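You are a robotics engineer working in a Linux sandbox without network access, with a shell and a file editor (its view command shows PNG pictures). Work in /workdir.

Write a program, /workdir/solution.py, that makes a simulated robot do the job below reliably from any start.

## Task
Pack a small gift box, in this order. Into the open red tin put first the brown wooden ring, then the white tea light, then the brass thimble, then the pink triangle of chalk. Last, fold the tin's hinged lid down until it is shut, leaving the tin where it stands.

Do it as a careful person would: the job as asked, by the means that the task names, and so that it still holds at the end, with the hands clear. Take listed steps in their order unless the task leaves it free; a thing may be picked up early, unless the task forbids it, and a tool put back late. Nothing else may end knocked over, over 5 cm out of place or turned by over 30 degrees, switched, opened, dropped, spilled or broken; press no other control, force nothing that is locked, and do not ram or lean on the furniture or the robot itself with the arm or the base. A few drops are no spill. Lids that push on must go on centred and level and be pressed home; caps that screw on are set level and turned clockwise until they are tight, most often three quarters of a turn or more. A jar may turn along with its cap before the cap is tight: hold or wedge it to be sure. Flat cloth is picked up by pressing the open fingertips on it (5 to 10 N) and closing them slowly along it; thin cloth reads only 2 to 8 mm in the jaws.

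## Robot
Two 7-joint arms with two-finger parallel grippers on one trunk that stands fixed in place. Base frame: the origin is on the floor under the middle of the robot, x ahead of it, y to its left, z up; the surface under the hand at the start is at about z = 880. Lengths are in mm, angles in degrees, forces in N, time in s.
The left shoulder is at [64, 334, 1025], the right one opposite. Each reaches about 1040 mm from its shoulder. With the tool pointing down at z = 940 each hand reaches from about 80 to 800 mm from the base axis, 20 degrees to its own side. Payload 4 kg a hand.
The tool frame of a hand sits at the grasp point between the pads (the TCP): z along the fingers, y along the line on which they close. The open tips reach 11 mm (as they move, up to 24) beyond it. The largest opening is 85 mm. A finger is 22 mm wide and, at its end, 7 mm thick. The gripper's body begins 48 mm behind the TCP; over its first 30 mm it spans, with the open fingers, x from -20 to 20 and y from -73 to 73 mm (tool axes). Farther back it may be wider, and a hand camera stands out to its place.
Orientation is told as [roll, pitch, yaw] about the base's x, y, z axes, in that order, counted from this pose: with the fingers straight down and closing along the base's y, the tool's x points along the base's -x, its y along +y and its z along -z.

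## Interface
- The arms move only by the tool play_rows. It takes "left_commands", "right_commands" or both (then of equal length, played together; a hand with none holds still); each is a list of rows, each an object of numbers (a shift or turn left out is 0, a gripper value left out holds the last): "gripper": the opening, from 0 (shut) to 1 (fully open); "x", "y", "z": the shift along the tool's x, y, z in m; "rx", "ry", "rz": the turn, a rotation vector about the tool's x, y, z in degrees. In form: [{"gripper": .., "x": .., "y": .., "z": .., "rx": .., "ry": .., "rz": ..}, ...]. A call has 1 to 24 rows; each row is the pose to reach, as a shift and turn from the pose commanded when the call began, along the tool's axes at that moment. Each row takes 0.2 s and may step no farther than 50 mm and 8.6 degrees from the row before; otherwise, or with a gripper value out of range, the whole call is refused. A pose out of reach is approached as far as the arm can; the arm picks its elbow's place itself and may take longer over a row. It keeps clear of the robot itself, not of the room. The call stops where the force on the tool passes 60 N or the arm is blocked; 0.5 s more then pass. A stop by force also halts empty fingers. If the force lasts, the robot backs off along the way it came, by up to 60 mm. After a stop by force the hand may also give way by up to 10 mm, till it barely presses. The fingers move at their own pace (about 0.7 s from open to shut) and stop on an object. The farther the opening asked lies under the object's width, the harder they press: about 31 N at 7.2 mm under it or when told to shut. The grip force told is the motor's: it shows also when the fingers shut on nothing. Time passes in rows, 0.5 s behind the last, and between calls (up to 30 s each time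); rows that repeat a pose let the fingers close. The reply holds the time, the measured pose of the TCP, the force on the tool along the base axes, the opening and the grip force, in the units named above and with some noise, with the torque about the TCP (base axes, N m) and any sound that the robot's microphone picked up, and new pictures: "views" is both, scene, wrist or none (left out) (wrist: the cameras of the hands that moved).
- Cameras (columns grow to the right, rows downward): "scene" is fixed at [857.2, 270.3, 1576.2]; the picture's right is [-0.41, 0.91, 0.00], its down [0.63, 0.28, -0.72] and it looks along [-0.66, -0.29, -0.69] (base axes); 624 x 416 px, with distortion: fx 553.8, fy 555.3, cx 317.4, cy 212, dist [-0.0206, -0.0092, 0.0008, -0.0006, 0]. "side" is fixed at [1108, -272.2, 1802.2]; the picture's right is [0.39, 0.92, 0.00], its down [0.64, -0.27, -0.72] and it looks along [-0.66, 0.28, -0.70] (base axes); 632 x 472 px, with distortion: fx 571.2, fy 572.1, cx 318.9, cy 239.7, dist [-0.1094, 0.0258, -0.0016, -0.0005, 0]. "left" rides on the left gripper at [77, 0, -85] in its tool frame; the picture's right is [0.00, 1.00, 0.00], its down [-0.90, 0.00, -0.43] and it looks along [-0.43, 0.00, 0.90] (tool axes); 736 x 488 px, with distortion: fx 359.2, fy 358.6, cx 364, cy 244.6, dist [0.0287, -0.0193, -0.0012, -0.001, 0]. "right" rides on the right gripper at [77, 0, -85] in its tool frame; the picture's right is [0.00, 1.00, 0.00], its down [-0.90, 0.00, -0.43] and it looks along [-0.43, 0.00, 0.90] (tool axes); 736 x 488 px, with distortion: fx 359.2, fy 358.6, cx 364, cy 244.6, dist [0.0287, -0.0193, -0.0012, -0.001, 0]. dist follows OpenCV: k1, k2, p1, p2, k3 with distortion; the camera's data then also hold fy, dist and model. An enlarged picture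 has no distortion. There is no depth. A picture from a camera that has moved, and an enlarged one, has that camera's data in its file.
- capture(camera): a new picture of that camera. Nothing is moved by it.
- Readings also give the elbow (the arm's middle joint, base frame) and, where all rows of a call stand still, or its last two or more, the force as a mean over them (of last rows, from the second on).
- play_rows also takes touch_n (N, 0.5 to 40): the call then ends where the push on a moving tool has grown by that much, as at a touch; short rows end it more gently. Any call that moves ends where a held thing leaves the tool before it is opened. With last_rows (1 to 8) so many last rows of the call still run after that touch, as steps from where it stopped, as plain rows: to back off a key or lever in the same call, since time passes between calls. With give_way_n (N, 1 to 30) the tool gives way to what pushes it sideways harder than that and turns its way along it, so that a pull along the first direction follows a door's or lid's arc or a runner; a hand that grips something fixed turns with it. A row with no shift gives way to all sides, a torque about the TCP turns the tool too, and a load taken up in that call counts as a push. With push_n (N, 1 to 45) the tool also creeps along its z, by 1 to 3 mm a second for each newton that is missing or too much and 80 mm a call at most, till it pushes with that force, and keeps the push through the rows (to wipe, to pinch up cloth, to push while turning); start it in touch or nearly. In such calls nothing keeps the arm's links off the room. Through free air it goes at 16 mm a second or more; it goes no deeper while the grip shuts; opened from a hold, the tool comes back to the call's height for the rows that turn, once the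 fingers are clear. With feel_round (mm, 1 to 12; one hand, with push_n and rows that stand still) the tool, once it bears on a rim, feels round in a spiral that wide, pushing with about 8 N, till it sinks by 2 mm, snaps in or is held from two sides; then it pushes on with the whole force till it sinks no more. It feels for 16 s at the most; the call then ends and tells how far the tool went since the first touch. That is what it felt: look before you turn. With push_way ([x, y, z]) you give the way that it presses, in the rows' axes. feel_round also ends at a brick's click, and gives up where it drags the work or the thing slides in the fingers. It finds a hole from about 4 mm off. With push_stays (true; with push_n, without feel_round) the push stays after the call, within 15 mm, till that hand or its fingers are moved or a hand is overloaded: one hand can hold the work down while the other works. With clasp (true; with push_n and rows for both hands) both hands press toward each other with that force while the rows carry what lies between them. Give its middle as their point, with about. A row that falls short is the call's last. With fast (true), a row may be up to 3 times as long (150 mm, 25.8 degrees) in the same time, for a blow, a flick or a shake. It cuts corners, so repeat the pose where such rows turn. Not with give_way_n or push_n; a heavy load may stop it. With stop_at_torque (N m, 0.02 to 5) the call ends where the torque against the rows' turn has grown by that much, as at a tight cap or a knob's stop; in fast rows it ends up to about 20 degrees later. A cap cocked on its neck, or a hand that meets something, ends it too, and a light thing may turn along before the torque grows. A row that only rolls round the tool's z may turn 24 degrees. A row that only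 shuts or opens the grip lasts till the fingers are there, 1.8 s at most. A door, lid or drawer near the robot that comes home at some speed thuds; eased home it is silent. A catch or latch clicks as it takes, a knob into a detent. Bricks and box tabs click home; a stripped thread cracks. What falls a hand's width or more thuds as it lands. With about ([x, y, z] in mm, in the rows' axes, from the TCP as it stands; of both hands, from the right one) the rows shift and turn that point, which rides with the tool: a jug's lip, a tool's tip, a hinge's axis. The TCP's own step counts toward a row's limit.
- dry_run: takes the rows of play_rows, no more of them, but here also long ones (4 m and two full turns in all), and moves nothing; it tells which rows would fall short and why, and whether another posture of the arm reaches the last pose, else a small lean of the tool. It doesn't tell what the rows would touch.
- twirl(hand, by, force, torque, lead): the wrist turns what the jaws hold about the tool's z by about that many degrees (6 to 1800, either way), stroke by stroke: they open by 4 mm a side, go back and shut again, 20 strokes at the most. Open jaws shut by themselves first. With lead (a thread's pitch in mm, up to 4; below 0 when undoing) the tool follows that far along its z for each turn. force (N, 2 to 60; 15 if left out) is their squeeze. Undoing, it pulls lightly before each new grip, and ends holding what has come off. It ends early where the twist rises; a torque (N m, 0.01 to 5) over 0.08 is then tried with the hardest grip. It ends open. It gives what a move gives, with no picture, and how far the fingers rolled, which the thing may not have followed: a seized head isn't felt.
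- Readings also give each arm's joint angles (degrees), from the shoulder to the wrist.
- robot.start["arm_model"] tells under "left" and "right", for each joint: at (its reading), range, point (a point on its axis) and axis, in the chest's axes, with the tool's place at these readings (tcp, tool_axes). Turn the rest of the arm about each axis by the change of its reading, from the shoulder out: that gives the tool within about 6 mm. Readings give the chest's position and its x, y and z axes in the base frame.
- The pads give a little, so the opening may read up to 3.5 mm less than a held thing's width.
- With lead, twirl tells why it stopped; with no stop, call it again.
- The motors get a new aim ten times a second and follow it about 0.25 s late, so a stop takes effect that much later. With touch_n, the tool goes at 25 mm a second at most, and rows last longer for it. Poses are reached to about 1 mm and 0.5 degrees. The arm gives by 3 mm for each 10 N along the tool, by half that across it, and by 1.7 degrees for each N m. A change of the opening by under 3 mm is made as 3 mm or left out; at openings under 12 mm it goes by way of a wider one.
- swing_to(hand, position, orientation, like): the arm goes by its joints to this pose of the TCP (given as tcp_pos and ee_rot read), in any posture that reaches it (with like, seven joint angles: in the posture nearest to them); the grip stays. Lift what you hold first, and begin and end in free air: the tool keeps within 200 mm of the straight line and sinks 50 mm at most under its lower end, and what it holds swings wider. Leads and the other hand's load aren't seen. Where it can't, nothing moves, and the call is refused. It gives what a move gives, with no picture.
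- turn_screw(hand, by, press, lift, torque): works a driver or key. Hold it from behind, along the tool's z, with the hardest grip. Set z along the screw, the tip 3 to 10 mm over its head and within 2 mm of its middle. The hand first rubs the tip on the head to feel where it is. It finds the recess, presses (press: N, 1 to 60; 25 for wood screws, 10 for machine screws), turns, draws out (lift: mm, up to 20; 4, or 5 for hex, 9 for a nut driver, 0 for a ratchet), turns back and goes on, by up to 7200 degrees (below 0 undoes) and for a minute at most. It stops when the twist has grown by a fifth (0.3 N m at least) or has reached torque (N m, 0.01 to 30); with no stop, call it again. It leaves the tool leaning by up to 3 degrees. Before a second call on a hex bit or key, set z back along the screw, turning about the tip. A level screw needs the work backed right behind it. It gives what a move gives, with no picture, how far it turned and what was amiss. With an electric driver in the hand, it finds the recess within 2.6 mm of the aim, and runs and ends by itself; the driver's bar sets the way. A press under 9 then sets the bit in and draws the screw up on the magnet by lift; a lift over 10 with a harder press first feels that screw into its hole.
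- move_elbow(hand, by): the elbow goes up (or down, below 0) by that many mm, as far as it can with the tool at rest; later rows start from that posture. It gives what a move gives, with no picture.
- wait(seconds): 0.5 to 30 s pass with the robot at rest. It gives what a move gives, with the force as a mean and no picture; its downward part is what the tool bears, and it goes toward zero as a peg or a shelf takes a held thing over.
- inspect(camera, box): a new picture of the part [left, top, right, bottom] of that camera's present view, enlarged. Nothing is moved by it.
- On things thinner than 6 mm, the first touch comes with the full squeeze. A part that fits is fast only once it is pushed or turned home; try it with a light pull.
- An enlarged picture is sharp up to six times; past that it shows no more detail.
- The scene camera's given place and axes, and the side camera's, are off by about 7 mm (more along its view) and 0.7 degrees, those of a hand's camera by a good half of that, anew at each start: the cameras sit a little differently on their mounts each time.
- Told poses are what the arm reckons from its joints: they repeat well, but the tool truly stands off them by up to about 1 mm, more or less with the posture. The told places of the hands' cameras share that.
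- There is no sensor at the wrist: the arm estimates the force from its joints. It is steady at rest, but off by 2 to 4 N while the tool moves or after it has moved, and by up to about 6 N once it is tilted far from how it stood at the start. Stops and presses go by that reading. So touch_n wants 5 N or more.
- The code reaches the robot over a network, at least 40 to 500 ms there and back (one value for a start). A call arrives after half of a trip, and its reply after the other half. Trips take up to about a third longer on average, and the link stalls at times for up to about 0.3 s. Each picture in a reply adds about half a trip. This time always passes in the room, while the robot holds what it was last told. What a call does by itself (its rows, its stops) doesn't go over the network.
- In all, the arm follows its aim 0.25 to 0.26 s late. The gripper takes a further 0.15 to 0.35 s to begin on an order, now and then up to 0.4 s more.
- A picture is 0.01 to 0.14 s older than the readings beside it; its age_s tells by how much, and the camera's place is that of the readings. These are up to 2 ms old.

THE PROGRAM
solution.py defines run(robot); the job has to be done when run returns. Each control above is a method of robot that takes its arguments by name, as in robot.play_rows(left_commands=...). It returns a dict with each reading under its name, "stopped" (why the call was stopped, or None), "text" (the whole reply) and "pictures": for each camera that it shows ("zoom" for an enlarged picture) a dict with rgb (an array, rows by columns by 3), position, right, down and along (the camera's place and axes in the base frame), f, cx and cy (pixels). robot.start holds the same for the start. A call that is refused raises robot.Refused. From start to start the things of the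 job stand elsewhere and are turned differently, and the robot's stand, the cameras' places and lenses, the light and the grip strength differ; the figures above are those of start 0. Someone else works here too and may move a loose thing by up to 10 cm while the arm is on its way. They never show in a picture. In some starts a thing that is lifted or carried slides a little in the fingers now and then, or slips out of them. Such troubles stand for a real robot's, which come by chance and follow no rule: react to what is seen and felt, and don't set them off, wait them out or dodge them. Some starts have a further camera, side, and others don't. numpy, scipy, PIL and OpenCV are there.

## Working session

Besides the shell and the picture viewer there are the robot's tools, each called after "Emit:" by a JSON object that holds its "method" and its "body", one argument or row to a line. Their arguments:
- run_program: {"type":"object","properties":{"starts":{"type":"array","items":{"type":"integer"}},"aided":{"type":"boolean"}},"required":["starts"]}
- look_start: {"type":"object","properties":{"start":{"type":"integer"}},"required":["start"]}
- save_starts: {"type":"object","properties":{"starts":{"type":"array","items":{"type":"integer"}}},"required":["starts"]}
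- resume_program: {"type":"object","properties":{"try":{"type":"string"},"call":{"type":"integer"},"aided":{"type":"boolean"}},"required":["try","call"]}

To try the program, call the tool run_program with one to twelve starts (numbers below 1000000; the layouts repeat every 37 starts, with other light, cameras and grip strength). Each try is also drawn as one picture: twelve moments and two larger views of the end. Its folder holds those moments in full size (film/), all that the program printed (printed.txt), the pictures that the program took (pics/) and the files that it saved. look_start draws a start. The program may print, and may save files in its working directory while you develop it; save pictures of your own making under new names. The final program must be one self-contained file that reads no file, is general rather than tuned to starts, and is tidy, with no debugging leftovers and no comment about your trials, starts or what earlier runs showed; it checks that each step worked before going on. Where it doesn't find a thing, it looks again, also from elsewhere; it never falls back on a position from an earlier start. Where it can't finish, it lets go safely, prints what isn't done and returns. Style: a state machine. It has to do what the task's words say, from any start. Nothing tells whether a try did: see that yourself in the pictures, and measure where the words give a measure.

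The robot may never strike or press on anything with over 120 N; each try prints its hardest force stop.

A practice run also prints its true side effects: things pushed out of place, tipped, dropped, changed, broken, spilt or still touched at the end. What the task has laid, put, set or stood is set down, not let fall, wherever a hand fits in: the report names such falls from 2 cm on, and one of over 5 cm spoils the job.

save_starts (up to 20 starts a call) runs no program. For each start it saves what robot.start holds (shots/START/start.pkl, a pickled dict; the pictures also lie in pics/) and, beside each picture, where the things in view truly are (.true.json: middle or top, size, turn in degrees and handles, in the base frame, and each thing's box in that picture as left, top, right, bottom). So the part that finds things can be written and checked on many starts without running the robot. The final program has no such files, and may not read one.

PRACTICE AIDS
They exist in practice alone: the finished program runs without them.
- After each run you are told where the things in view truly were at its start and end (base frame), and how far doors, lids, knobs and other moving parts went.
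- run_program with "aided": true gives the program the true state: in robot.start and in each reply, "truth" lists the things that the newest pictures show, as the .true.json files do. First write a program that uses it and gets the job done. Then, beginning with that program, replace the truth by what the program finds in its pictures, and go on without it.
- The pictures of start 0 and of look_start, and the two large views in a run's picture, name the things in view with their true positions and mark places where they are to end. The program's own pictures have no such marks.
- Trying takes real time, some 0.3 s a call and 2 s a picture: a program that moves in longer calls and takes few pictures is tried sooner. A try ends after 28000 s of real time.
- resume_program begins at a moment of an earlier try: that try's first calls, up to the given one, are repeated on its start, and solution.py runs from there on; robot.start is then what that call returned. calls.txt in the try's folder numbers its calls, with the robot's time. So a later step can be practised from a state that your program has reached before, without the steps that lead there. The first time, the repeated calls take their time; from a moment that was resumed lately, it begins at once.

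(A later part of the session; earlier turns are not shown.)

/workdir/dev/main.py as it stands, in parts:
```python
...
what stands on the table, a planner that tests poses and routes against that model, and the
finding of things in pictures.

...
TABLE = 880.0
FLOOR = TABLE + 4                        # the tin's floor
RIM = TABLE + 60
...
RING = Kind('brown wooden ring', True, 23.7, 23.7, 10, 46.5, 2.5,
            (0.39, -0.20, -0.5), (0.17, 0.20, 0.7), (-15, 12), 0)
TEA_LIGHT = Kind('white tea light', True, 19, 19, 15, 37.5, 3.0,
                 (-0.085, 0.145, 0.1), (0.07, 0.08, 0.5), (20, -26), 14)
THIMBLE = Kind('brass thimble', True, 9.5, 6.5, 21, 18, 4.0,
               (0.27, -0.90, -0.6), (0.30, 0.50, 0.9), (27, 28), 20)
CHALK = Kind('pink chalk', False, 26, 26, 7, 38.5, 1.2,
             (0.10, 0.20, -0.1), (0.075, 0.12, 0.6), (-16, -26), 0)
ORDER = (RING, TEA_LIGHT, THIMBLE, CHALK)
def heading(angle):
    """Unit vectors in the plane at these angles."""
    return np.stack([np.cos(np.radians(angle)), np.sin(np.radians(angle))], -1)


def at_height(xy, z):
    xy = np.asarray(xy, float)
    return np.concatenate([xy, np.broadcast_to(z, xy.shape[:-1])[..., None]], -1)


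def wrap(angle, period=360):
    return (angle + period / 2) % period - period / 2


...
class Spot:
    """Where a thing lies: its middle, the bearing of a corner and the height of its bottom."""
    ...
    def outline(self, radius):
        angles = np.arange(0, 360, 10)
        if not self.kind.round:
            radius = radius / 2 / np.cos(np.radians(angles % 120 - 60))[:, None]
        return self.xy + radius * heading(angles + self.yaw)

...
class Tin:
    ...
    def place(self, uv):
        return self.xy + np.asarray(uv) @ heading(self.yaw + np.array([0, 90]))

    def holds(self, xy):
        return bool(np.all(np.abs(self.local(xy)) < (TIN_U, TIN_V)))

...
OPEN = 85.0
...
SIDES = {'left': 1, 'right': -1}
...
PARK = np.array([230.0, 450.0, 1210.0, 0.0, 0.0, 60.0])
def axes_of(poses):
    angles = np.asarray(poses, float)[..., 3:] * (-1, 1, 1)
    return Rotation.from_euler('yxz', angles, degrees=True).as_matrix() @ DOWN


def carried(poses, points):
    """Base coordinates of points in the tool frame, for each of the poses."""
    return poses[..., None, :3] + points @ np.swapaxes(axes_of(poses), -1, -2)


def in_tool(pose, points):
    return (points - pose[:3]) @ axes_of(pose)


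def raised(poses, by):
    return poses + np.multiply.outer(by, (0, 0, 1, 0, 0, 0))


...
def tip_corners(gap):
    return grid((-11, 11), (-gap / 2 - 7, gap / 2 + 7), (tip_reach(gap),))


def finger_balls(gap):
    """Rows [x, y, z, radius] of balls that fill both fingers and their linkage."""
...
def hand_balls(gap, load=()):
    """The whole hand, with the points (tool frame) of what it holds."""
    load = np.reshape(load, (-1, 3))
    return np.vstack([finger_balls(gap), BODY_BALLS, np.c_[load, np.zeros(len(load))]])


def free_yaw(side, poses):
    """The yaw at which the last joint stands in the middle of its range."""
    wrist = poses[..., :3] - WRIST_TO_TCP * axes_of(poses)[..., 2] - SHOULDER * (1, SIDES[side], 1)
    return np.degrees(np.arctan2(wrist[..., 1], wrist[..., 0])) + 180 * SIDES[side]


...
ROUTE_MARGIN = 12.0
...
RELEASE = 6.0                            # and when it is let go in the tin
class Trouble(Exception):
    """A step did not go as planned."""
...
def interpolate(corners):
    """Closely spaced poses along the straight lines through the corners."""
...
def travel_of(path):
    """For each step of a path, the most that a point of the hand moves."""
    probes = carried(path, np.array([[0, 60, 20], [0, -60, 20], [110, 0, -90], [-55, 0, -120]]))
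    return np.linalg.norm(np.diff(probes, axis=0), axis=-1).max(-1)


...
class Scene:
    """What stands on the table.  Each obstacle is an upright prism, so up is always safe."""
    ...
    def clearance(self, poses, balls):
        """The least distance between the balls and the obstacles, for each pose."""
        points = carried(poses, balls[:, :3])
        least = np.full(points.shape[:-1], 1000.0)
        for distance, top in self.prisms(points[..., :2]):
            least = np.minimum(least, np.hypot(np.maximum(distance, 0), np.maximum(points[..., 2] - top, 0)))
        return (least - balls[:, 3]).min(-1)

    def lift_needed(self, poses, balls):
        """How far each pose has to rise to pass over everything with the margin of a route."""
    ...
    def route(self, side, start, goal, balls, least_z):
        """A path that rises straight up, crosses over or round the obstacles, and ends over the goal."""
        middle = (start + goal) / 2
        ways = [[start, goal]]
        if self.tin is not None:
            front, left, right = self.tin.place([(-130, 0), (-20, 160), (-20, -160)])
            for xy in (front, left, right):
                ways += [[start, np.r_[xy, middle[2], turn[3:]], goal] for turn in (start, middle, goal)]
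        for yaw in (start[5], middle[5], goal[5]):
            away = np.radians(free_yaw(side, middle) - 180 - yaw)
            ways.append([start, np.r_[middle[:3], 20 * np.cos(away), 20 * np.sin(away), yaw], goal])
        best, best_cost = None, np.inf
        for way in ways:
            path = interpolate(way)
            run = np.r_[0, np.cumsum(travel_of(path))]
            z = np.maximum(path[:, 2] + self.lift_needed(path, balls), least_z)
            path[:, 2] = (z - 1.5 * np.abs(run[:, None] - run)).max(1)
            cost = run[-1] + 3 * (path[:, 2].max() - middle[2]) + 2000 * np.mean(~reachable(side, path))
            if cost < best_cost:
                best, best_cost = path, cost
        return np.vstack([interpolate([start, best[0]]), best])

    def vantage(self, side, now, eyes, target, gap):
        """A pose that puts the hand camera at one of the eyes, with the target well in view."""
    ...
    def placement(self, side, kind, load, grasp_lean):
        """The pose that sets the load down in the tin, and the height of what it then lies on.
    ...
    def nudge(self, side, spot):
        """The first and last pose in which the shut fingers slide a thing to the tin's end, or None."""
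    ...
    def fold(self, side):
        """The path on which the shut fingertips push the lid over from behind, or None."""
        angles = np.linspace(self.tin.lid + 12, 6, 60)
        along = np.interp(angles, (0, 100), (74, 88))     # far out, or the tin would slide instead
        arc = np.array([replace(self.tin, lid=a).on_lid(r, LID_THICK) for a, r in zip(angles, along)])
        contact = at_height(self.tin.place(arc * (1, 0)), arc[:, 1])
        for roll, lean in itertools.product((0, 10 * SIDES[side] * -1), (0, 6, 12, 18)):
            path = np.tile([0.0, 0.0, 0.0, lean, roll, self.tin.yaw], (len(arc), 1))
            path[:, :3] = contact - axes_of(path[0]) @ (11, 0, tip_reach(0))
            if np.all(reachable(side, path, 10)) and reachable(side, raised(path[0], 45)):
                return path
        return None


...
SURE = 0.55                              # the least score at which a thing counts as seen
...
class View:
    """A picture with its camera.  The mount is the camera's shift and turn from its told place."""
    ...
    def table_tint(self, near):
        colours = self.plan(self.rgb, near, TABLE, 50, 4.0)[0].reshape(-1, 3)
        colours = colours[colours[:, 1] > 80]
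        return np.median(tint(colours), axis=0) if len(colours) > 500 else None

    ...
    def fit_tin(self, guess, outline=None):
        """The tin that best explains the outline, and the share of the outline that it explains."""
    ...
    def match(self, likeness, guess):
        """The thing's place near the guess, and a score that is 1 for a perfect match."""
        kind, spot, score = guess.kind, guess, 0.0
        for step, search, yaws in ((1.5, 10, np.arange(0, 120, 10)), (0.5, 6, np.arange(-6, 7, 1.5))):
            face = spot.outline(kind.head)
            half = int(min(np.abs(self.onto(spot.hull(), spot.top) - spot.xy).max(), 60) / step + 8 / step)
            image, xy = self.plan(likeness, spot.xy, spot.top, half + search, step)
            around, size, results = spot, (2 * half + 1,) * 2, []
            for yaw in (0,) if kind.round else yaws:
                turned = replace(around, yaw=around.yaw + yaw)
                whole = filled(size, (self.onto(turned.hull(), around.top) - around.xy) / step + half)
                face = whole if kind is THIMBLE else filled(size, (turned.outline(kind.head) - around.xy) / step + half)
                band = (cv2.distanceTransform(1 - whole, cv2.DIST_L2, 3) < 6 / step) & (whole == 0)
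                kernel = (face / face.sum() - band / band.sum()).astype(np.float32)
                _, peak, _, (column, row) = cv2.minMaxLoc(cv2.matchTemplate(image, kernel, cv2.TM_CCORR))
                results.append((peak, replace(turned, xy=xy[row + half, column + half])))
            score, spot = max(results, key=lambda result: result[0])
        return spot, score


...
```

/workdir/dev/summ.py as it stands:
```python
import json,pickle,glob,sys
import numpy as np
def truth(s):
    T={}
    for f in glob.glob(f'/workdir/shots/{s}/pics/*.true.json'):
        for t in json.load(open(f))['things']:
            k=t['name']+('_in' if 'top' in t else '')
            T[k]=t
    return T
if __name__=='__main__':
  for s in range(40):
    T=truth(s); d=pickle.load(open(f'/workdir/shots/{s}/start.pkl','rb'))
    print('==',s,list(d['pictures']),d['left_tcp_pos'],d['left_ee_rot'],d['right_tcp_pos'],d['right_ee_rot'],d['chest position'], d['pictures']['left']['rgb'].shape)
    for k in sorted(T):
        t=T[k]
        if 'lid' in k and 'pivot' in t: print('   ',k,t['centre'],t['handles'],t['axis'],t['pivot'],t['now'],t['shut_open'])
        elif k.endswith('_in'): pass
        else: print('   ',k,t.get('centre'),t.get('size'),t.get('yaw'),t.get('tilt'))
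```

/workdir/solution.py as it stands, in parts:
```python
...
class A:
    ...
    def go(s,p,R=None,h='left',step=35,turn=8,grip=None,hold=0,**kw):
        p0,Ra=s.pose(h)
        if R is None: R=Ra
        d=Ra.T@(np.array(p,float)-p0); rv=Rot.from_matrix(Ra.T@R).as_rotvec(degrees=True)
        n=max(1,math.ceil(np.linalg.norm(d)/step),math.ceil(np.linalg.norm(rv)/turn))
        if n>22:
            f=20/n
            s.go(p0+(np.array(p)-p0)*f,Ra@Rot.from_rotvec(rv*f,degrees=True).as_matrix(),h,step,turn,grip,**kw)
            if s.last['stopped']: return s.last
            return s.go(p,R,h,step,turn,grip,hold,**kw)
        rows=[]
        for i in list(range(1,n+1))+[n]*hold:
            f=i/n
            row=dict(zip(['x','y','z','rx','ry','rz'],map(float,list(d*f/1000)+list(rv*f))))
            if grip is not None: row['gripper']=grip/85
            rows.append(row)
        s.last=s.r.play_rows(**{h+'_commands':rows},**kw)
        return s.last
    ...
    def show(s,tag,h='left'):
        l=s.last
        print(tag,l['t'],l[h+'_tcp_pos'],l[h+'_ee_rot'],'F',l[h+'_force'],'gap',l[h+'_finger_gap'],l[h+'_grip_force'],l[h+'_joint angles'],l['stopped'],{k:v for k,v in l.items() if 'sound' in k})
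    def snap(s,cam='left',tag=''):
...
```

```bash
cd /workdir/dev && cat >> main.py <<'E'


# ---------------------------------------------------------------------------- moving

TOUCH = 6.0                              # N


class Arm:
    """One arm with its hand and camera, and its latest readings."""

    def __init__(self, robot, side):
        self.robot, self.side = robot, side
        self.mount = None                # of the camera, once it is calibrated
        self.load = np.zeros((0, 3))     # points of the held thing, in the tool frame
        self.clicked = False
        self.read(robot.start)

    def read(self, reply):
        axes = Rotation.from_euler('xyz', reply[self.side + '_ee_rot'], degrees=True)
        self.pose = np.r_[reply[self.side + '_tcp_pos'], axes.as_euler('yxz', degrees=True) * (-1, 1, 1)]
        turn = free_yaw(self.side, self.pose) - SIDES[self.side] * reply[self.side + '_joint angles'][6]
        self.pose[5] = turn + wrap(self.pose[5] - turn)
        self.gap = float(np.clip(reply[self.side + '_finger_gap'], 0, OPEN))
        self.squeezing = reply[self.side + '_grip_force'] > 8
        self.clicked |= 'click' in reply.get('text', '')

    def balls(self):
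        return hand_balls(self.gap, self.load)

    def send(self, rows, **options):
        """Plays the rows, and returns why they were stopped, or None."""
        reply = self.robot.play_rows(**{self.side + '_commands': rows}, **options)
        self.read(reply)
        return reply['stopped']

    def grip(self, gap):
        self.send([{'gripper': gap / OPEN}])

    def follow(self, path, step, **options):
        """Goes along the path by about step mm a row (one figure, or one for each of its steps)."""
        turns = np.linalg.norm(np.diff(path[:, 3:], axis=0), axis=1)
        effort = np.r_[0, np.cumsum(np.maximum(travel_of(path) / step, turns / 7) + 1e-9)]
        marks = np.linspace(0, effort[-1], int(effort[-1]) + 2)[1:]
        poses = np.stack([np.interp(marks, effort, column) for column in path.T], -1)
        for first in range(0, len(poses), 22):
            batch = poses[first:first + 22]
            shifts = in_tool(self.pose, batch[:, :3]) / 1000
            turns = Rotation.from_matrix(axes_of(self.pose).T @ axes_of(batch)).as_rotvec(degrees=True)
            stopped = self.send([dict(zip(('x', 'y', 'z', 'rx', 'ry', 'rz'), row))
                                 for row in np.c_[shifts, turns].tolist()], **options)
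            if stopped:
                return stopped
            if travel_of(np.array([self.pose, batch[-1]]))[0] > 8:
                raise Trouble(f'the {self.side} arm fell short')
        return None

    def move(self, path, step):
        stopped = self.follow(path, step)
        if stopped:
            raise Trouble(f'the {self.side} arm was stopped: {stopped}')

    def go(self, pose, step=15.0):
        self.move(interpolate([self.pose, pose]), step)

    def lower(self, pose, beyond):
        """Goes down to the pose, and so far beyond, until it touches.  Returns the height over the pose."""
        if np.linalg.norm(self.pose[:2] - pose[:2]) > 0.8 or np.abs(self.pose[3:] - pose[3:]).max() > 0.7:
            self.go(raised(pose, self.pose[2] - pose[2]), 6)
        touched = False
        for height, step in ((12, 4.5), (-beyond, 2.0)):
            if not touched and self.pose[2] > pose[2] + height + 1:
                touched = self.follow(interpolate([self.pose, raised(pose, height)]), step, touch_n=TOUCH)
        return self.pose[2] - pose[2]

    def view(self):
        balls = np.vstack([finger_balls(self.gap), np.c_[self.load, np.full(len(self.load), 7)]])
        cover = np.c_[carried(self.pose, balls[:, :3]), balls[:, 3]]
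        picture = self.robot.capture(camera=self.side)['pictures'][self.side]
        return View(picture, np.zeros(6) if self.mount is None else self.mount, cover)


# ---------------------------------------------------------------------------- the job

class State(Enum):
    PREPARE = auto()
    FIND_TIN = auto()
    CALIBRATE = auto()
    CHOOSE = auto()
    SEARCH = auto()
    APPROACH = auto()
    GRASP = auto()
    CARRY = auto()
    SET_DOWN = auto()
    CHECK_PACKED = auto()
    MAKE_ROOM = auto()
    FOLD_LID = auto()
    PRESS_LID = auto()
    CHECK_LID = auto()
    CHANGE_ARM = auto()
    RECOVER = auto()
    GIVE_UP = auto()
    RETREAT = auto()
    DONE = auto()


class Packer:
    """The state machine.  Each state is the method of its name, and returns the next state."""

    MOST_VISITS = 12                     # to one state, for one step of the job
    HOVER = 40.0                         # over a grasp
    PRESSES = (8.0, 18.0, 30.0, 44.0)    # N, on the lid, for one try after the other

    def __init__(self, robot):
        self.robot = robot
        self.arm, self.idle = Arm(robot, 'left'), Arm(robot, 'right')
        self.scene = Scene()
        self.packed = []
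        self.shut = False
        self.presses = 0
        self.tints = {}                  # the table's, as each camera sees it
        self.mistaken = []               # places at which a closer look did not show the thing
        self.taken = None                # the grasp of the thing in the hand
        self.target = None               # the pose that the hand is about to go down to
        self.level = FLOOR               # on which the last thing was set down

    def run(self):
        state, visits = State.PREPARE, Counter()
        while state is not State.DONE:
            visits[state, len(self.packed)] += 1
            if visits[state, len(self.packed)] > self.MOST_VISITS:
                state = State.GIVE_UP
            try:
                state = getattr(self, state.name.lower())()
            except (Trouble, self.robot.Refused) as trouble:
                print(f'{state.name}: {trouble}')
                state = State.DONE if state in (State.GIVE_UP, State.RETREAT) else State.RECOVER
        left = [f'the {kind.name} is not in the tin' for kind in ORDER if kind not in self.packed]
        left += [] if self.shut else ['the lid is not shut']
        print('Not done: ' + '; '.join(left) if left else 'All four things are in the tin, and its lid is shut.')

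    # ---- helpers

    @property
    def kind(self):
        """The thing whose turn it is."""
        return ORDER[len(self.packed)]

    def travel(self, goal, least_z=0.0, arm=None):
        """Takes the hand to the goal, or as near over it as a route may go; slowly where it is tight."""
        arm = arm or self.arm
        balls = arm.balls()
        path = self.scene.route(arm.side, arm.pose, goal, balls, least_z)
        arm.move(path, np.clip(self.scene.clearance(path[1:], balls), 12, 40))

    def view_from(self, eyes, target):
        """A view of the target from the first of the eyes that the arm can get to, or None."""
        pose = self.scene.vantage(self.arm.side, self.arm.pose, eyes, target, self.arm.gap)
        if pose is None:
            return None
        self.travel(pose, min(pose[2], TABLE + 120))
        return self.arm.view()

    def fixed_views(self):
        for camera in ('scene', 'side'):
            if camera in self.robot.start['pictures']:
                yield camera, View(self.robot.capture(camera=camera)['pictures'][camera])

    def sighting(self, view, camera, kind, near=None):
        """The thing as this view shows it, or None.  With near, it is looked for only at that spot."""
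        if self.tints.get(camera) is None:
            self.tints[camera] = view.table_tint(self.scene.tin.xy)
            if self.tints[camera] is None:
                return None
        likeness, tin = view.likeness(kind, self.tints[camera]), self.scene.tin
        guesses = [near] if near else [Spot(kind, xy, base=FLOOR if tin.holds(xy) else TABLE)
                                       for xy in view.guesses(kind, likeness, tin.xy)]
        best, best_score = None, SURE
        for guess in guesses:
            spot, score = view.match(likeness, guess)
            doubted = any(k is kind and np.linalg.norm(spot.xy - xy) < 30 for k, xy in self.mistaken)
            if score > best_score and (near or not doubted):
                best, best_score = spot, score
        return best

    def note(self, view, camera):
        """Enters the things still to pack that the view shows.  Far cameras only fill gaps."""
        for kind in ORDER[len(self.packed):]:
            known = self.scene.spots.get(kind)
            if known is None or camera in SIDES:
                spot = (known and self.sighting(view, camera, kind, known)) or self.sighting(view, camera, kind)
                if spot:
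                    self.scene.spots[kind] = spot

    def refit_tin(self, view):
        """Follows the tin if the view shows it well; tells whether it did."""
        tin, explained = view.fit_tin(self.scene.tin)
        if explained > 0.55:
            self.scene.tin = tin
        return explained > 0.55

    def look_into_tin(self, offset=(0, 0)):
        tin = self.scene.tin
        eyes = at_height(np.tile(tin.place(np.add(offset, (-6, 0))), (3, 1)), TABLE + np.array([230, 270, 310]))
        view = self.view_from(eyes, at_height(tin.xy, FLOOR))
        if view is None or not self.refit_tin(view):
            raise Trouble('the tin is not seen well')
        return view

    def let_go(self, gap):
        self.arm.grip(gap)
        self.arm.load, self.taken = np.zeros((0, 3)), None

    def rise(self):
        """Goes straight up until the hand is clear of everything."""
        lift = self.scene.lift_needed(self.arm.pose, self.arm.balls())
        if lift > 1:
            self.arm.go(raised(self.arm.pose, lift), 10)

    # ---- states

    def prepare(self):
        for arm in (self.idle, self.arm):
            if arm.gap < OPEN - 3:
                arm.grip(OPEN)
        self.park(self.idle)
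        return State.FIND_TIN

    def park(self, arm):
        self.travel(PARK * (1, SIDES[arm.side], 1, 1, 1, SIDES[arm.side]), TABLE + 200, arm)

    def find_tin(self):
        self.scene.tin = None
        for x, y, lean in ((330, 30, 5), (420, 30, 15), (330, -150, 10), (330, 220, 10)):
            self.travel(np.array([x, y * SIDES[self.arm.side], TABLE + 330, lean, 0, 0.0]), TABLE + 230)
            view = self.arm.view()
            self.scene.tin = view.find_tin()
            if self.scene.tin:
                self.note(view, self.arm.side)
                return State.CALIBRATE
        for _, view in self.fixed_views():
            self.scene.tin = self.scene.tin or view.find_tin()
        return State.CALIBRATE if self.scene.tin else State.GIVE_UP

    def calibrate(self):
        """Looks at the tin from several sides, which tells both its place and the camera's mount."""
        tin, sign = self.scene.tin, SIDES[self.arm.side]
        target, views = at_height(tin.xy, RIM), []
        for bearing, reach, height in ((180, 210, 380), (180, 100, 290), (270, 110, 290), (345, 100, 300)):
            eyes = at_height(tin.xy + reach * heading(sign * (bearing - np.array([0, 20, 40]))), TABLE + height)
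            views.append(self.view_from(eyes, target))
        views = [view for view in views if view]
        self.arm.mount, self.scene.tin = calibrate(views, tin)
        for view in views:
            self.note(view, self.arm.side)
        return State.CHOOSE

    def change_arm(self):
        self.arm.grip(OPEN)
        self.park(self.arm)
        self.arm, self.idle = self.idle, self.arm
        return State.CALIBRATE if self.arm.mount is None else State.CHOOSE

    def choose(self):
        if len(self.packed) == len(ORDER):
            return State.FOLD_LID
        spot = self.scene.spots.get(self.kind)
        if spot is None:
            return State.SEARCH
        if self.scene.tin.holds(spot.xy):
            self.level = spot.base
            return State.CHECK_PACKED
        return State.APPROACH

    def search(self):
        """Looks for the thing whose turn it is: with the fixed cameras, then from all round the tin."""
        for camera, view in self.fixed_views():
            self.note(view, camera)
        tin = self.scene.tin
        self.arm.grip(OPEN)
        for uv in ((-150, 0), (0, 0), (-100, 150), (60, 150), (130, 0), (60, -150), (-100, -150)):
            if self.kind in self.scene.spots:
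                break
            target = tin.place(uv)
            eyes = at_height(target - [(0, 0), (60, 0), (120, 0)], TABLE + 310)
            view = self.view_from(eyes, at_height(target, TABLE))
            if view:
                self.note(view, self.arm.side)
        if self.kind not in self.scene.spots:
            self.mistaken.clear()
            print(f'SEARCH: the {self.kind.name} was not found')
        return State.CHOOSE

    def approach(self):
        """Hovers over the thing and looks again, until it lies where the grasp expects it."""
        kind, spot = self.kind, self.scene.spots[self.kind]
        own, other = (self.scene.grasp(arm.side, arm.pose, spot) for arm in (self.arm, self.idle))
        if other and (own is None or other.cost + 40 < own.cost):
            return State.CHANGE_ARM
        if own is None:
            self.mistaken.append((kind, self.scene.spots.pop(kind).xy))
            raise Trouble(f'no hand can get at the {kind.name}')
        self.rise()
        if abs(self.arm.gap - own.opening) > 3:
            self.arm.grip(own.opening)
        self.travel(raised(own.pose, self.HOVER), TABLE + 65)
        view = self.arm.view()
        del self.scene.spots[kind]
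        seen = self.sighting(view, self.arm.side, kind, spot)
        if seen:
            self.scene.spots[kind] = seen
        self.note(view, self.arm.side)
        if seen is None:
            self.mistaken.append((kind, spot.xy))
            return State.CHOOSE
        self.taken = self.scene.grasp(self.arm.side, self.arm.pose, seen)
        if self.taken is None or self.taken.opening != own.opening:
            return State.APPROACH
        near = np.abs(self.taken.pose - own.pose).max() < 5
        return State.GRASP if near else State.APPROACH

    def grasp(self):
        """Feels for the table beside the thing, makes sure that it is still there, and lifts it."""
        arm, kind, grasp = self.arm, self.kind, self.taken
        spot = self.scene.spots[kind]
        free = carried(grasp.pose, tip_corners(arm.gap))[:, 2].min() - spot.base
        error = arm.lower(raised(grasp.pose, -free), 4)
        if error > 4:
            raise Trouble(f'a finger came down on something by the {kind.name}')
        pose = raised(grasp.pose, error)
        arm.go(pose, 4)
        seen = self.sighting(arm.view(), arm.side, kind, spot)
        if seen is None or np.linalg.norm(seen.xy - spot.xy) > 5:
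            raise Trouble(f'the {kind.name} is no longer between the fingers')
        arm.grip(kind.width - 7)
        if not arm.squeezing or abs(arm.gap - kind.width) > 5:
            arm.grip(grasp.opening)
            raise Trouble(f'the fingers did not get the {kind.name}')
        points = at_height(np.vstack([spot.outline(kind.foot), spot.outline(kind.foot / 2)[::3]]), spot.base)
        arm.load = in_tool(grasp.pose, points)
        del self.scene.spots[kind]
        arm.go(raised(pose, 22), 8)
        return State.CARRY

    def carry(self):
        """Brings the thing over its place in the tin, low over the table, and checks the tin from there."""
        arm = self.arm
        for _ in range(2):
            self.target, self.level = self.scene.placement(arm.side, self.kind, arm.load, self.taken.pose[3])
            self.travel(raised(self.target, RIM + ROUTE_MARGIN - self.level) * (1, 1, 0, 1, 1, 1) + (0, 0, arm.pose[2], 0, 0, 0)
                        if False else self.over_tin(), 0)
            if not arm.squeezing:
                raise Trouble(f'the {self.kind.name} slipped out')
            if self.tin_stayed(arm.view()):
                return State.SET_DOWN
        raise Trouble('the tin is not where it was')

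    def tin_stayed(self, view):
        tin, explained = view.fit_tin(self.scene.tin)
        if explained > 0.55 and np.linalg.norm(tin.xy - self.scene.tin.xy) > 3.5:
            self.scene.tin = tin
            return False
        return True

    def set_down(self):
        arm, kind = self.arm, self.kind
        error = arm.lower(self.target, 5)
        if not arm.squeezing:
            raise Trouble(f'the {kind.name} slipped out')
        if error > 5:
            raise Trouble(f'the {kind.name} met something {error:.0f} mm over its place')
        middle = carried(arm.pose, arm.load).mean(0)
        corner = carried(arm.pose, arm.load)[0] - middle
        self.scene.spots[kind] = Spot(kind, middle[:2], np.degrees(np.arctan2(corner[1], corner[0])), self.level)
        self.let_go(kind.width + RELEASE)
        arm.go(raised(arm.pose, RIM + ROUTE_MARGIN + 5 - self.level), 8)
        return State.CHECK_PACKED

    def check_packed(self):
        """Looks into the tin: the thing has to lie in it."""
        kind, expected = self.kind, self.scene.spots.pop(self.kind)
        for offset in ((0, 0), (-10, 25), (-10, -25)):
            view = self.look_into_tin(offset)
            for other in self.packed:
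                known = self.scene.spots[other]
                self.scene.spots[other] = self.sighting(view, self.arm.side, other, known) or known
            seen = self.sighting(view, self.arm.side, kind, expected) or self.sighting(view, self.arm.side, kind)
            if seen:
                self.scene.spots[kind] = seen
                if not self.scene.tin.holds(seen.xy):
                    break
                self.packed.append(kind)
                self.note(view, self.arm.side)
                return State.MAKE_ROOM if kind is RING else State.CHOOSE
        raise Trouble(f'the {kind.name} is not seen in the tin')

    def make_room(self):
        """Slides the ring to the end of the tin, where the open hand cannot set it down."""
        arm, ring = self.arm, self.scene.spots[RING]
        poses = self.scene.nudge(arm.side, ring)
        if poses is not None:
            arm.grip(0)
            self.travel(raised(poses[0], RIM + ROUTE_MARGIN - FLOOR))
            if arm.lower(poses[0], 0) < 3:
                arm.follow(interpolate([arm.pose, poses[1]]), 3, touch_n=TOUCH)
                arm.go(poses[1] - np.r_[4 * heading(self.scene.tin.yaw + 90), 0, 0, 0, 0], 4)
            arm.go(raised(arm.pose, RIM + ROUTE_MARGIN - FLOOR), 10)
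            self.scene.spots[RING] = self.sighting(self.look_into_tin(), arm.side, RING) or ring
        return State.CHOOSE

    def fold_lid(self):
        arm = self.arm
        path = self.scene.fold(arm.side)
        if path is None:
            if self.scene.fold(self.idle.side) is None:
                raise Trouble('no hand can get behind the lid')
            return State.CHANGE_ARM
        arm.grip(0)
        self.travel(path[0])
        arm.lower(path[0], 0)
        arm.clicked = False
        if arm.follow(path, 4, touch_n=TOUCH + 2) and arm.pose[2] > path[-1, 2] + 15:
            raise Trouble('the lid resists')
        self.scene.tin = replace(self.scene.tin, lid=6)
        return State.PRESS_LID

    def press_lid(self):
        """Presses the lid home, harder for each try, until its catch clicks."""
        arm = self.arm
        start = arm.pose
        for force in self.PRESSES[min(self.presses, len(self.PRESSES) - 1):]:
            arm.follow(interpolate([arm.pose, raised(start, -32)]), 1.5, touch_n=min(force, 40))
            if arm.clicked:
                break
        self.presses += 1
        arm.go(raised(start, 30), 10)
        return State.CHECK_LID

    def check_lid(self):
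        tin = self.scene.tin
        self.arm.grip(OPEN)
        eyes = at_height(tin.place([(-190, 0), (-150, 0), (-110, 0)]), TABLE + 230)
        view = self.view_from(eyes, at_height(tin.xy, RIM))
        fits = [view.fit_tin(replace(tin, lid=lid)) for lid in (0, 20, 50, 90)] if view else []
        tin, explained = max(fits, key=lambda fit: fit[1], default=(tin, 0))
        if explained < 0.55:
            raise Trouble('the tin is not seen well')
        self.scene.tin, self.shut = tin, tin.lid < 2
        return State.RETREAT if self.shut else State.FOLD_LID

    def recover(self):
        """Gets the hand clear, and takes up the job again from what is seen."""
        arm = self.arm
        if len(arm.load) and not arm.squeezing:
            arm.load = np.zeros((0, 3))
        self.rise()
        if len(arm.load):
            return State.CARRY
        if self.scene.tin is None or arm.mount is None:
            return State.FIND_TIN
        return State.CHOOSE

    def give_up(self):
        """Sets down what the hand holds, where it was taken from."""
        if len(self.arm.load):
            grasp = self.taken
            self.travel(raised(grasp.pose, self.HOVER))
            self.arm.lower(grasp.pose, 4)
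            self.let_go(grasp.opening)
        return State.RETREAT

    def retreat(self):
        self.rise()
        self.arm.grip(OPEN)
        self.park(self.arm)
        return State.DONE


def run(robot):
    Packer(robot).run()
E
python - <<'E'
s=open('/workdir/dev/main.py').read()
a=s.index("            self.travel(raised(self.target, RIM + ROUTE_MARGIN - self.level) * (1, 1, 0")
b=s.index("            if not arm.squeezing:\n                raise Trouble(f'the {self.kind.name} slipped out')")
s=s[:a]+"            self.travel(raised(self.target, RIM + ROUTE_MARGIN - self.level))\n"+s[b:]
# level routes: cross at the lower end's height, rise only for obstacles
s=s.replace('''            z = np.maximum(path[:, 2] + self.lift_needed(path, balls), least_z)
''','''            path[1:-1, 2] = max(min(start[2], goal[2]), least_z)
            z = path[:, 2] + self.lift_needed(path, balls)
''')
s=s.replace('''            face = spot.outline(kind.head)
            half =''','''            half =''')
s=s.replace("(0, 10 * SIDES[side] * -1)","(0, -10 * SIDES[side])")
open('/workdir/dev/main.py','w').write(s)
E
cat > tail.py <<'E'


# ======================= development only =======================
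import pickle as _pk
_N={RING:'cedar ring',TEA_LIGHT:'tea light',THIMBLE:'thimble',CHALK:'tailors chalk'}
_G={'n':0,'state':'','truth':None,'t':0,'P':None}
_log=open('log.txt','w')
def _p(*a): print(f"{_G['t']:6.1f}",*a,file=_log,flush=True)
np.set_printoptions(precision=1,suppress=True,linewidth=200)
def _tr(r):
    t=r.get('truth')
    if t is not None: _G['truth']=t.get('things',t) if isinstance(t,dict) else t
class _R:
    def __init__(s,r): s.r=r; s.start=r.start; s.Refused=r.Refused
    def capture(s,camera):
        r=s.r.capture(camera=camera); _tr(r); P=_G['P']; a=P.arm
        _pk.dump({'pic':r['pictures'][camera],'truth':_G['truth'],'cam':camera,'state':_G['state'],'pose':a.pose,'gap':a.gap,'load':a.load,'mount':a.mount,
                  'tin':None if P.scene.tin is None else vars(P.scene.tin),'tint':P.tints.get(camera),'npacked':len(P.packed),
                  'spots':{k.name:(v.xy,v.yaw,v.base) for k,v in P.scene.spots.items()}},open(f"s{_G['n']:03d}_{_G['state']}_{camera}.pkl",'wb'))
        _p('   pic',_G['n'],camera); _G['n']+=1
        return r
    def play_rows(s,**k):
        r=s.r.play_rows(**k); _tr(r); _G['t']=r['t']; h='left' if 'left_commands' in k else 'right'
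        heard=[l for l in r['text'].splitlines() if 'heard' in l]
        _p('  ',h[0],len(k[h+'_commands']),{a:b for a,b in k.items() if 'comm' not in a} or '',r[h+'_tcp_pos'],r[h+'_ee_rot'],'F',r[h+'_force'],'gap',r[h+'_finger_gap'],r[h+'_grip_force'],'j',np.round(r[h+'_joint angles']).astype(int),r['stopped'] or '',heard or '')
        return r
    def __getattr__(s,n): return getattr(s.r,n)
def _wrap(name):
    f=getattr(Packer,name)
    def g(self):
        _G['state']=name; _p(name.upper(),len(self.packed),'tin',None if self.scene.tin is None else np.array(list(vars(self.scene.tin).values())))
        return f(self)
    setattr(Packer,name,g)
for _s in State:
    if _s is not State.DONE: _wrap(_s.name.lower())
_sight=Packer.sighting; _match=View.match; _fit=View.fit_tin
def _m(self,l,g):
    r=_match(self,l,g); _G['sc'].append(round(r[1],2)); return r
View.match=_m
def _f(self,g,o=None):
    r=_fit(self,g,o)
    if o is None: _p('     fit',np.array(list(vars(r[0]).values())),round(r[1],2))
    return r
View.fit_tin=_f
def _s2(self,view,camera,kind,near=None):
    _G['sc']=[]; r=_sight(self,view,camera,kind,near)
    t=[x for x in _G['truth'] or [] if x['name']==_N[kind]]
    if r is not None or near is not None: _p('     see',kind.name,'near' if near else '',None if r is None else (r.xy,round(r.yaw)),_G['sc'],(t[0]['centre'],t[0]['tilt']) if t else '')
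    if CHEAT and t and self.scene.tin.holds(np.array(t[0]['centre'][:2])) and r is None and near is not None:
        return replace(near,xy=np.array(t[0]['centre'][:2],float)) if kind.round else near
    return r
Packer.sighting=_s2
def run(robot):
    _tr(robot.start); P=Packer(_R(robot)); _G['P']=P; P.run()
E
cat > build.sh <<'E'
#!/bin/bash
# build.sh dev|cheat|final
cd /workdir/dev
case $1 in
 final) cp main.py ../solution.py;;
 cheat) (cat main.py; echo "CHEAT=True"; cat tail.py) > ../solution.py;;
 *) (cat main.py; echo "CHEAT=False"; cat tail.py) > ../solution.py;;
esac
python -m py_compile ../solution.py && echo ok
E
chmod +x build.sh; ./build.sh cheat
cat > tlay.py <<'E'
import sys,time; sys.path.insert(0,'/workdir/dev')
from main import *
from summ import truth
np.set_printoptions(precision=0,suppress=True,linewidth=200)
N={RING:'cedar ring',TEA_LIGHT:'tea light',THIMBLE:'thimble',CHALK:'tailors chalk'}
for s in range(37):
    T=truth(s); c=T['red hinged tin']['centre']; sc=Scene(Tin(c[0],c[1],0,92))
    for k in ORDER:
        if N[k] in T: sc.spots[k]=Spot(k,np.array(T[N[k]]['centre'][:2]),T[N[k]]['yaw'])
    out=f'{s} {c[:2]}'
    for k in ORDER:
        if k not in sc.spots: out+=' | unseen'; continue
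        sp=sc.spots[k]; out+=' |'
        for side in SIDES:
            g=sc.grasp(side,np.array([0,0,0,0,0,0.]),sp)
            out+=f' {side[0]}:'+('--' if g is None else f'{g.cost:.0f}({g.pose[3]:.0f},{g.pose[5]:.0f})')
        del sc.spots[k]
    out+=' | lid '+str([None if sc.fold(h) is None else sc.fold(h)[0,3:5].tolist() for h in SIDES])
    print(out)
E
python tlay.py
```

```text
ok
0 [500.0, 0.0] | l:0(0,0) r:0(0,0) | l:0(14,0) r:0(14,0) | l:0(20,0) r:0(20,0) | l:1(0,-20) r:1(0,-20) | lid [[6.0, 0.0], [6.0, 0.0]]
1 [450.0, -50.0] | l:0(0,0) r:0(0,0) | l:12(14,200) r:9(14,-140) | l:0(20,0) r:0(20,0) | l:0(0,7) r:0(0,7) | lid [[0.0, 0.0], [0.0, 0.0]]
2 [500.0, 0.0] | l:2(0,30) r:5(0,-70) | l:0(14,0) r:0(14,0) | l:0(20,0) r:0(20,0) | l:1(0,14) r:1(0,14) | lid [[6.0, 0.0], [6.0, 0.0]]
3 [550.0, -100.0] | l:0(0,0) r:0(0,0) | l:0(14,0) r:0(14,0) | l:0(20,0) r:0(20,0) | l:1(0,10) r:1(0,10) | lid [[18.0, -10.0], [6.0, 0.0]]
4 [450.0, -50.0] | l:0(0,0) r:0(0,0) | l:0(14,0) r:0(14,0) | l:0(20,0) r:0(20,0) | l:1(0,-21) r:1(0,-21) | lid [[0.0, 0.0], [0.0, 0.0]]
5 [500.0, -100.0] | l:0(0,0) r:0(0,0) | l:0(14,0) r:0(14,0) | l:0(20,0) r:0(20,0) | l:1(0,-12) r:1(0,-12) | lid [[18.0, 0.0], [0.0, 0.0]]
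6 [500.0, 0.0] | l:0(0,0) r:0(0,0) | l:0(14,0) r:0(14,0) | l:0(20,0) r:0(20,0) | l:4(0,60) r:-- | lid [[6.0, 0.0], [6.0, 0.0]]
7 [550.0, -50.0] | l:0(0,0) r:0(0,0) | l:0(14,0) r:0(14,0) | l:0(20,0) r:0(20,0) | l:0(0,7) r:0(0,7) | lid [[18.0, 0.0], [6.0, 0.0]]
8 [500.0, -100.0] | l:0(0,0) r:0(0,0) | l:0(14,0) r:0(14,0) | l:0(20,0) r:0(20,0) | l:2(0,-25) r:2(0,-25) | lid [[18.0, 0.0], [0.0, 0.0]]
9 [500.0, -50.0] | l:0(0,0) r:0(0,0) | l:12(14,200) r:42(32,-230) | l:12(20,260) r:2(20,-30) | l:1(0,-10) r:1(0,-10) | lid [[12.0, 0.0], [0.0, 0.0]]
10 [550.0, -50.0] | l:0(0,0) r:0(0,0) | l:12(14,240) r:3(14,-50) | l:0(20,0) r:0(20,0) | l:2(0,29) r:2(0,29) | lid [[18.0, 0.0], [6.0, 0.0]]
11 [500.0, -50.0] | l:0(0,0) r:0(0,0) | l:3(14,40) r:3(14,40) | l:0(20,0) r:0(20,0) | l:0(0,0) r:0(0,0) | lid [[12.0, 0.0], [0.0, 0.0]]
12 [550.0, -50.0] | l:0(0,0) r:0(0,0) | l:12(14,210) r:3(14,-40) | l:0(20,0) r:0(20,0) | l:2(0,34) r:2(0,-26) | lid [[18.0, 0.0], [6.0, 0.0]]
13 [500.0, -50.0] | l:0(0,0) r:0(0,0) | l:0(14,0) r:0(14,0) | l:0(20,0) r:0(20,0) | l:1(0,10) r:55(18,10) | lid [[12.0, 0.0], [0.0, 0.0]]
14 [450.0, 0.0] | l:0(0,0) r:0(0,0) | l:0(14,0) r:0(14,0) | l:0(20,0) r:0(20,0) | l:66(18,205) r:78(18,-215) | lid [[0.0, 0.0], [0.0, 0.0]]
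15 [500.0, -50.0] | l:0(0,0) r:0(0,0) | l:0(14,0) r:0(14,0) | l:3(20,50) r:12(20,-310) | l:2(0,33) r:2(0,-27) | lid [[12.0, 0.0], [0.0, 0.0]]
16 [500.0, -100.0] | l:0(0,0) r:0(0,0) | l:0(14,0) r:0(14,0) | l:0(20,0) r:0(20,0) | l:2(0,-24) r:2(0,-24) | lid [[18.0, 0.0], [0.0, 0.0]]
17 [450.0, -50.0] | l:0(0,0) r:0(0,0) | l:0(14,0) r:0(14,0) | l:0(20,0) r:0(20,0) | l:3(0,43) r:1(0,-17) | lid [[0.0, 0.0], [0.0, 0.0]]
18 [500.0, -50.0] | l:0(0,0) r:0(0,0) | l:0(14,0) r:0(14,0) | l:0(20,0) r:0(20,0) | l:0(0,-5) r:0(0,-5) | lid [[12.0, 0.0], [0.0, 0.0]]
19 [450.0, -50.0] | l:0(0,0) r:0(0,0) | l:0(14,0) r:0(14,0) | l:0(20,0) r:0(20,0) | l:3(0,43) r:1(0,-17) | lid [[0.0, 0.0], [0.0, 0.0]]
20 [550.0, 0.0] | l:0(0,0) r:0(0,0) | l:1(14,-20) r:1(14,-20) | l:0(20,0) r:0(20,0) | l:6(0,91) r:-- | lid [[12.0, 0.0], [12.0, 0.0]]
21 [550.0, -50.0] | l:0(0,0) r:0(0,0) | l:0(14,0) r:0(14,0) | l:1(20,10) r:1(20,10) | l:0(0,5) r:0(0,5) | lid [[18.0, 0.0], [6.0, 0.0]]
22 [450.0, 0.0] | l:0(0,0) r:0(0,0) | l:0(14,0) r:0(14,0) | l:0(20,0) r:0(20,0) | l:24(0,235) r:16(0,-65) | lid [[0.0, 0.0], [0.0, 0.0]]
23 [500.0, 0.0] | l:0(0,0) r:0(0,0) | l:0(14,0) r:0(14,0) | l:0(20,0) r:0(20,0) | l:1(0,-10) r:1(0,-10) | lid [[6.0, 0.0], [6.0, 0.0]]
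24 [500.0, 0.0] | l:0(0,0) r:0(0,0) | l:0(14,0) r:0(14,0) | l:0(20,0) r:0(20,0) | l:1(0,19) r:1(0,19) | lid [[6.0, 0.0], [6.0, 0.0]]
25 [550.0, -50.0] | l:0(0,0) r:0(0,0) | l:0(14,0) r:0(14,0) | l:0(20,0) r:0(20,0) | l:0(0,3) r:54(18,3) | lid [[18.0, 0.0], [6.0, 0.0]]
26 [500.0, -50.0] | l:0(0,0) r:0(0,0) | l:0(14,0) r:0(14,0) | l:0(20,0) r:0(20,0) | l:1(0,20) r:1(0,20) | lid [[12.0, 0.0], [0.0, 0.0]]
27 [550.0, -50.0] | l:0(0,0) r:0(0,0) | l:12(14,230) r:4(14,-60) | l:0(20,0) r:0(20,0) | l:3(0,49) r:19(6,-11) | lid [[18.0, 0.0], [6.0, 0.0]]
28 [450.0, -50.0] | l:0(0,0) r:0(0,0) | l:0(14,0) r:0(14,0) | l:12(20,250) r:5(20,-70) | l:1(0,20) r:1(0,20) | lid [[0.0, 0.0], [0.0, 0.0]]
29 [450.0, 0.0] | l:0(0,0) r:0(0,0) | l:3(14,40) r:12(14,-310) | l:0(20,0) r:0(20,0) | l:3(0,45) r:1(0,-15) | lid [[0.0, 0.0], [0.0, 0.0]]
30 [500.0, 0.0] | l:0(0,0) r:0(0,0) | l:0(14,0) r:0(14,0) | l:12(20,220) r:2(20,-30) | l:0(0,6) r:0(0,6) | lid [[6.0, 0.0], [6.0, 0.0]]
31 [500.0, -50.0] | l:0(0,0) r:0(0,0) | l:0(14,0) r:0(14,0) | l:0(20,0) r:0(20,0) | l:1(0,17) r:1(0,17) | lid [[12.0, 0.0], [0.0, 0.0]]
32 [500.0, 0.0] | l:0(0,0) r:0(0,0) | l:0(14,0) r:0(14,0) | l:0(20,0) r:0(20,0) | l:12(0,184) r:48(12,4) | lid [[6.0, 0.0], [6.0, 0.0]]
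33 [500.0, -50.0] | l:0(0,0) r:0(0,0) | l:0(14,0) r:0(14,0) | l:0(20,0) r:0(20,0) | l:0(0,4) r:0(0,4) | lid [[12.0, 0.0], [0.0, 0.0]]
34 [450.0, 0.0] | l:0(0,0) r:0(0,0) | l:0(14,0) r:0(14,0) | l:0(20,0) r:0(20,0) | l:2(0,29) r:38(12,29) | lid [[0.0, 0.0], [0.0, 0.0]]
35 [500.0, -100.0] | l:0(0,0) r:0(0,0) | l:0(14,0) r:0(14,0) | l:0(20,0) r:0(20,0) | l:0(0,-2) r:0(0,-2) | lid [[18.0, 0.0], [0.0, 0.0]]
36 [450.0, 0.0] | l:0(0,0) r:0(0,0) | l:0(14,0) r:0(14,0) | l:0(20,0) r:0(20,0) | l:0(0,-6) r:0(0,-6) | lid [[0.0, 0.0], [0.0, 0.0]]
```

Emit:
{"method": "run_program", "body": {
  "starts": [0],
  "aided": true
}}

```text
start 0: the program ran to its end; ended at 275 s after 164 calls; force stops 0; side effects: none; picture: runs/008_start0/film.png
truly, at the start (base frame, mm): cedar ring middle [346.0, 26.0, 885.0], turned 47.0 degrees; red hinged tin top [500.0, 0.0, 884.0], turned -90.0 degrees; tea light middle [467.0, 144.0, 887.0], turned 13.0 degrees; thimble middle [389.0, 203.0, 890.0], turned -153.0 degrees; tailors chalk middle [327.0, -65.0, 883.0], turned -50.0 degrees; red hinged tin lid middle [551.0, 0.0, 988.0], turned to 92.0 degrees (shut 0.0, open 105.0); red hinged tin middle [500.0, 0.0, 910.0], turned -90.0 degrees; striped tea towel middle [499.0, -310.0, 881.0], its own corners [[719.0, -446.0, 881.0], [691.0, -146.0, 881.0], [289.0, -180.0, 881.0], [318.0, -480.0, 881.0]], 100% lying open
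truly, at the end (base frame, mm): cedar ring middle [488.0, 30.0, 889.0], turned 36.0 degrees; thimble middle [389.0, 203.0, 890.0], turned -153.0 degrees; tailors chalk middle [327.0, -65.0, 883.0], turned -50.0 degrees; red hinged tin lid middle [552.0, 0.0, 988.0], turned to 92.0 degrees (shut 0.0, open 105.0); ironing press plug middle [305.0, -560.0, 928.0], turned 90.0 degrees; striped tea towel middle [499.0, -310.0, 881.0], its own corners [[719.0, -446.0, 881.0], [691.0, -146.0, 881.0], [289.0, -180.0, 881.0], [318.0, -480.0, 881.0]], 100% lying open
truly, parts that move: red hinged tin lid turns from 0 (shut) to 105 (open) degrees: 92 at the start, 92 to 92 on the way, 92 at the end
GRASP: the brass thimble is no longer between the fingers
GRASP: the brass thimble is no longer between the fingers
SEARCH: the brass thimble was not found
GRASP: the brass thimble is no longer between the fingers
GRASP: the brass thimble is no longer between the fingers
GRASP: the brass thimble is no longer between the fingers
SEARCH: the brass thimble was not found
GRASP: the brass thimble is no longer between the fingers
Not done: the brass thimble is not in the tin; the pink chalk is not in the tin; the lid is not shut
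```

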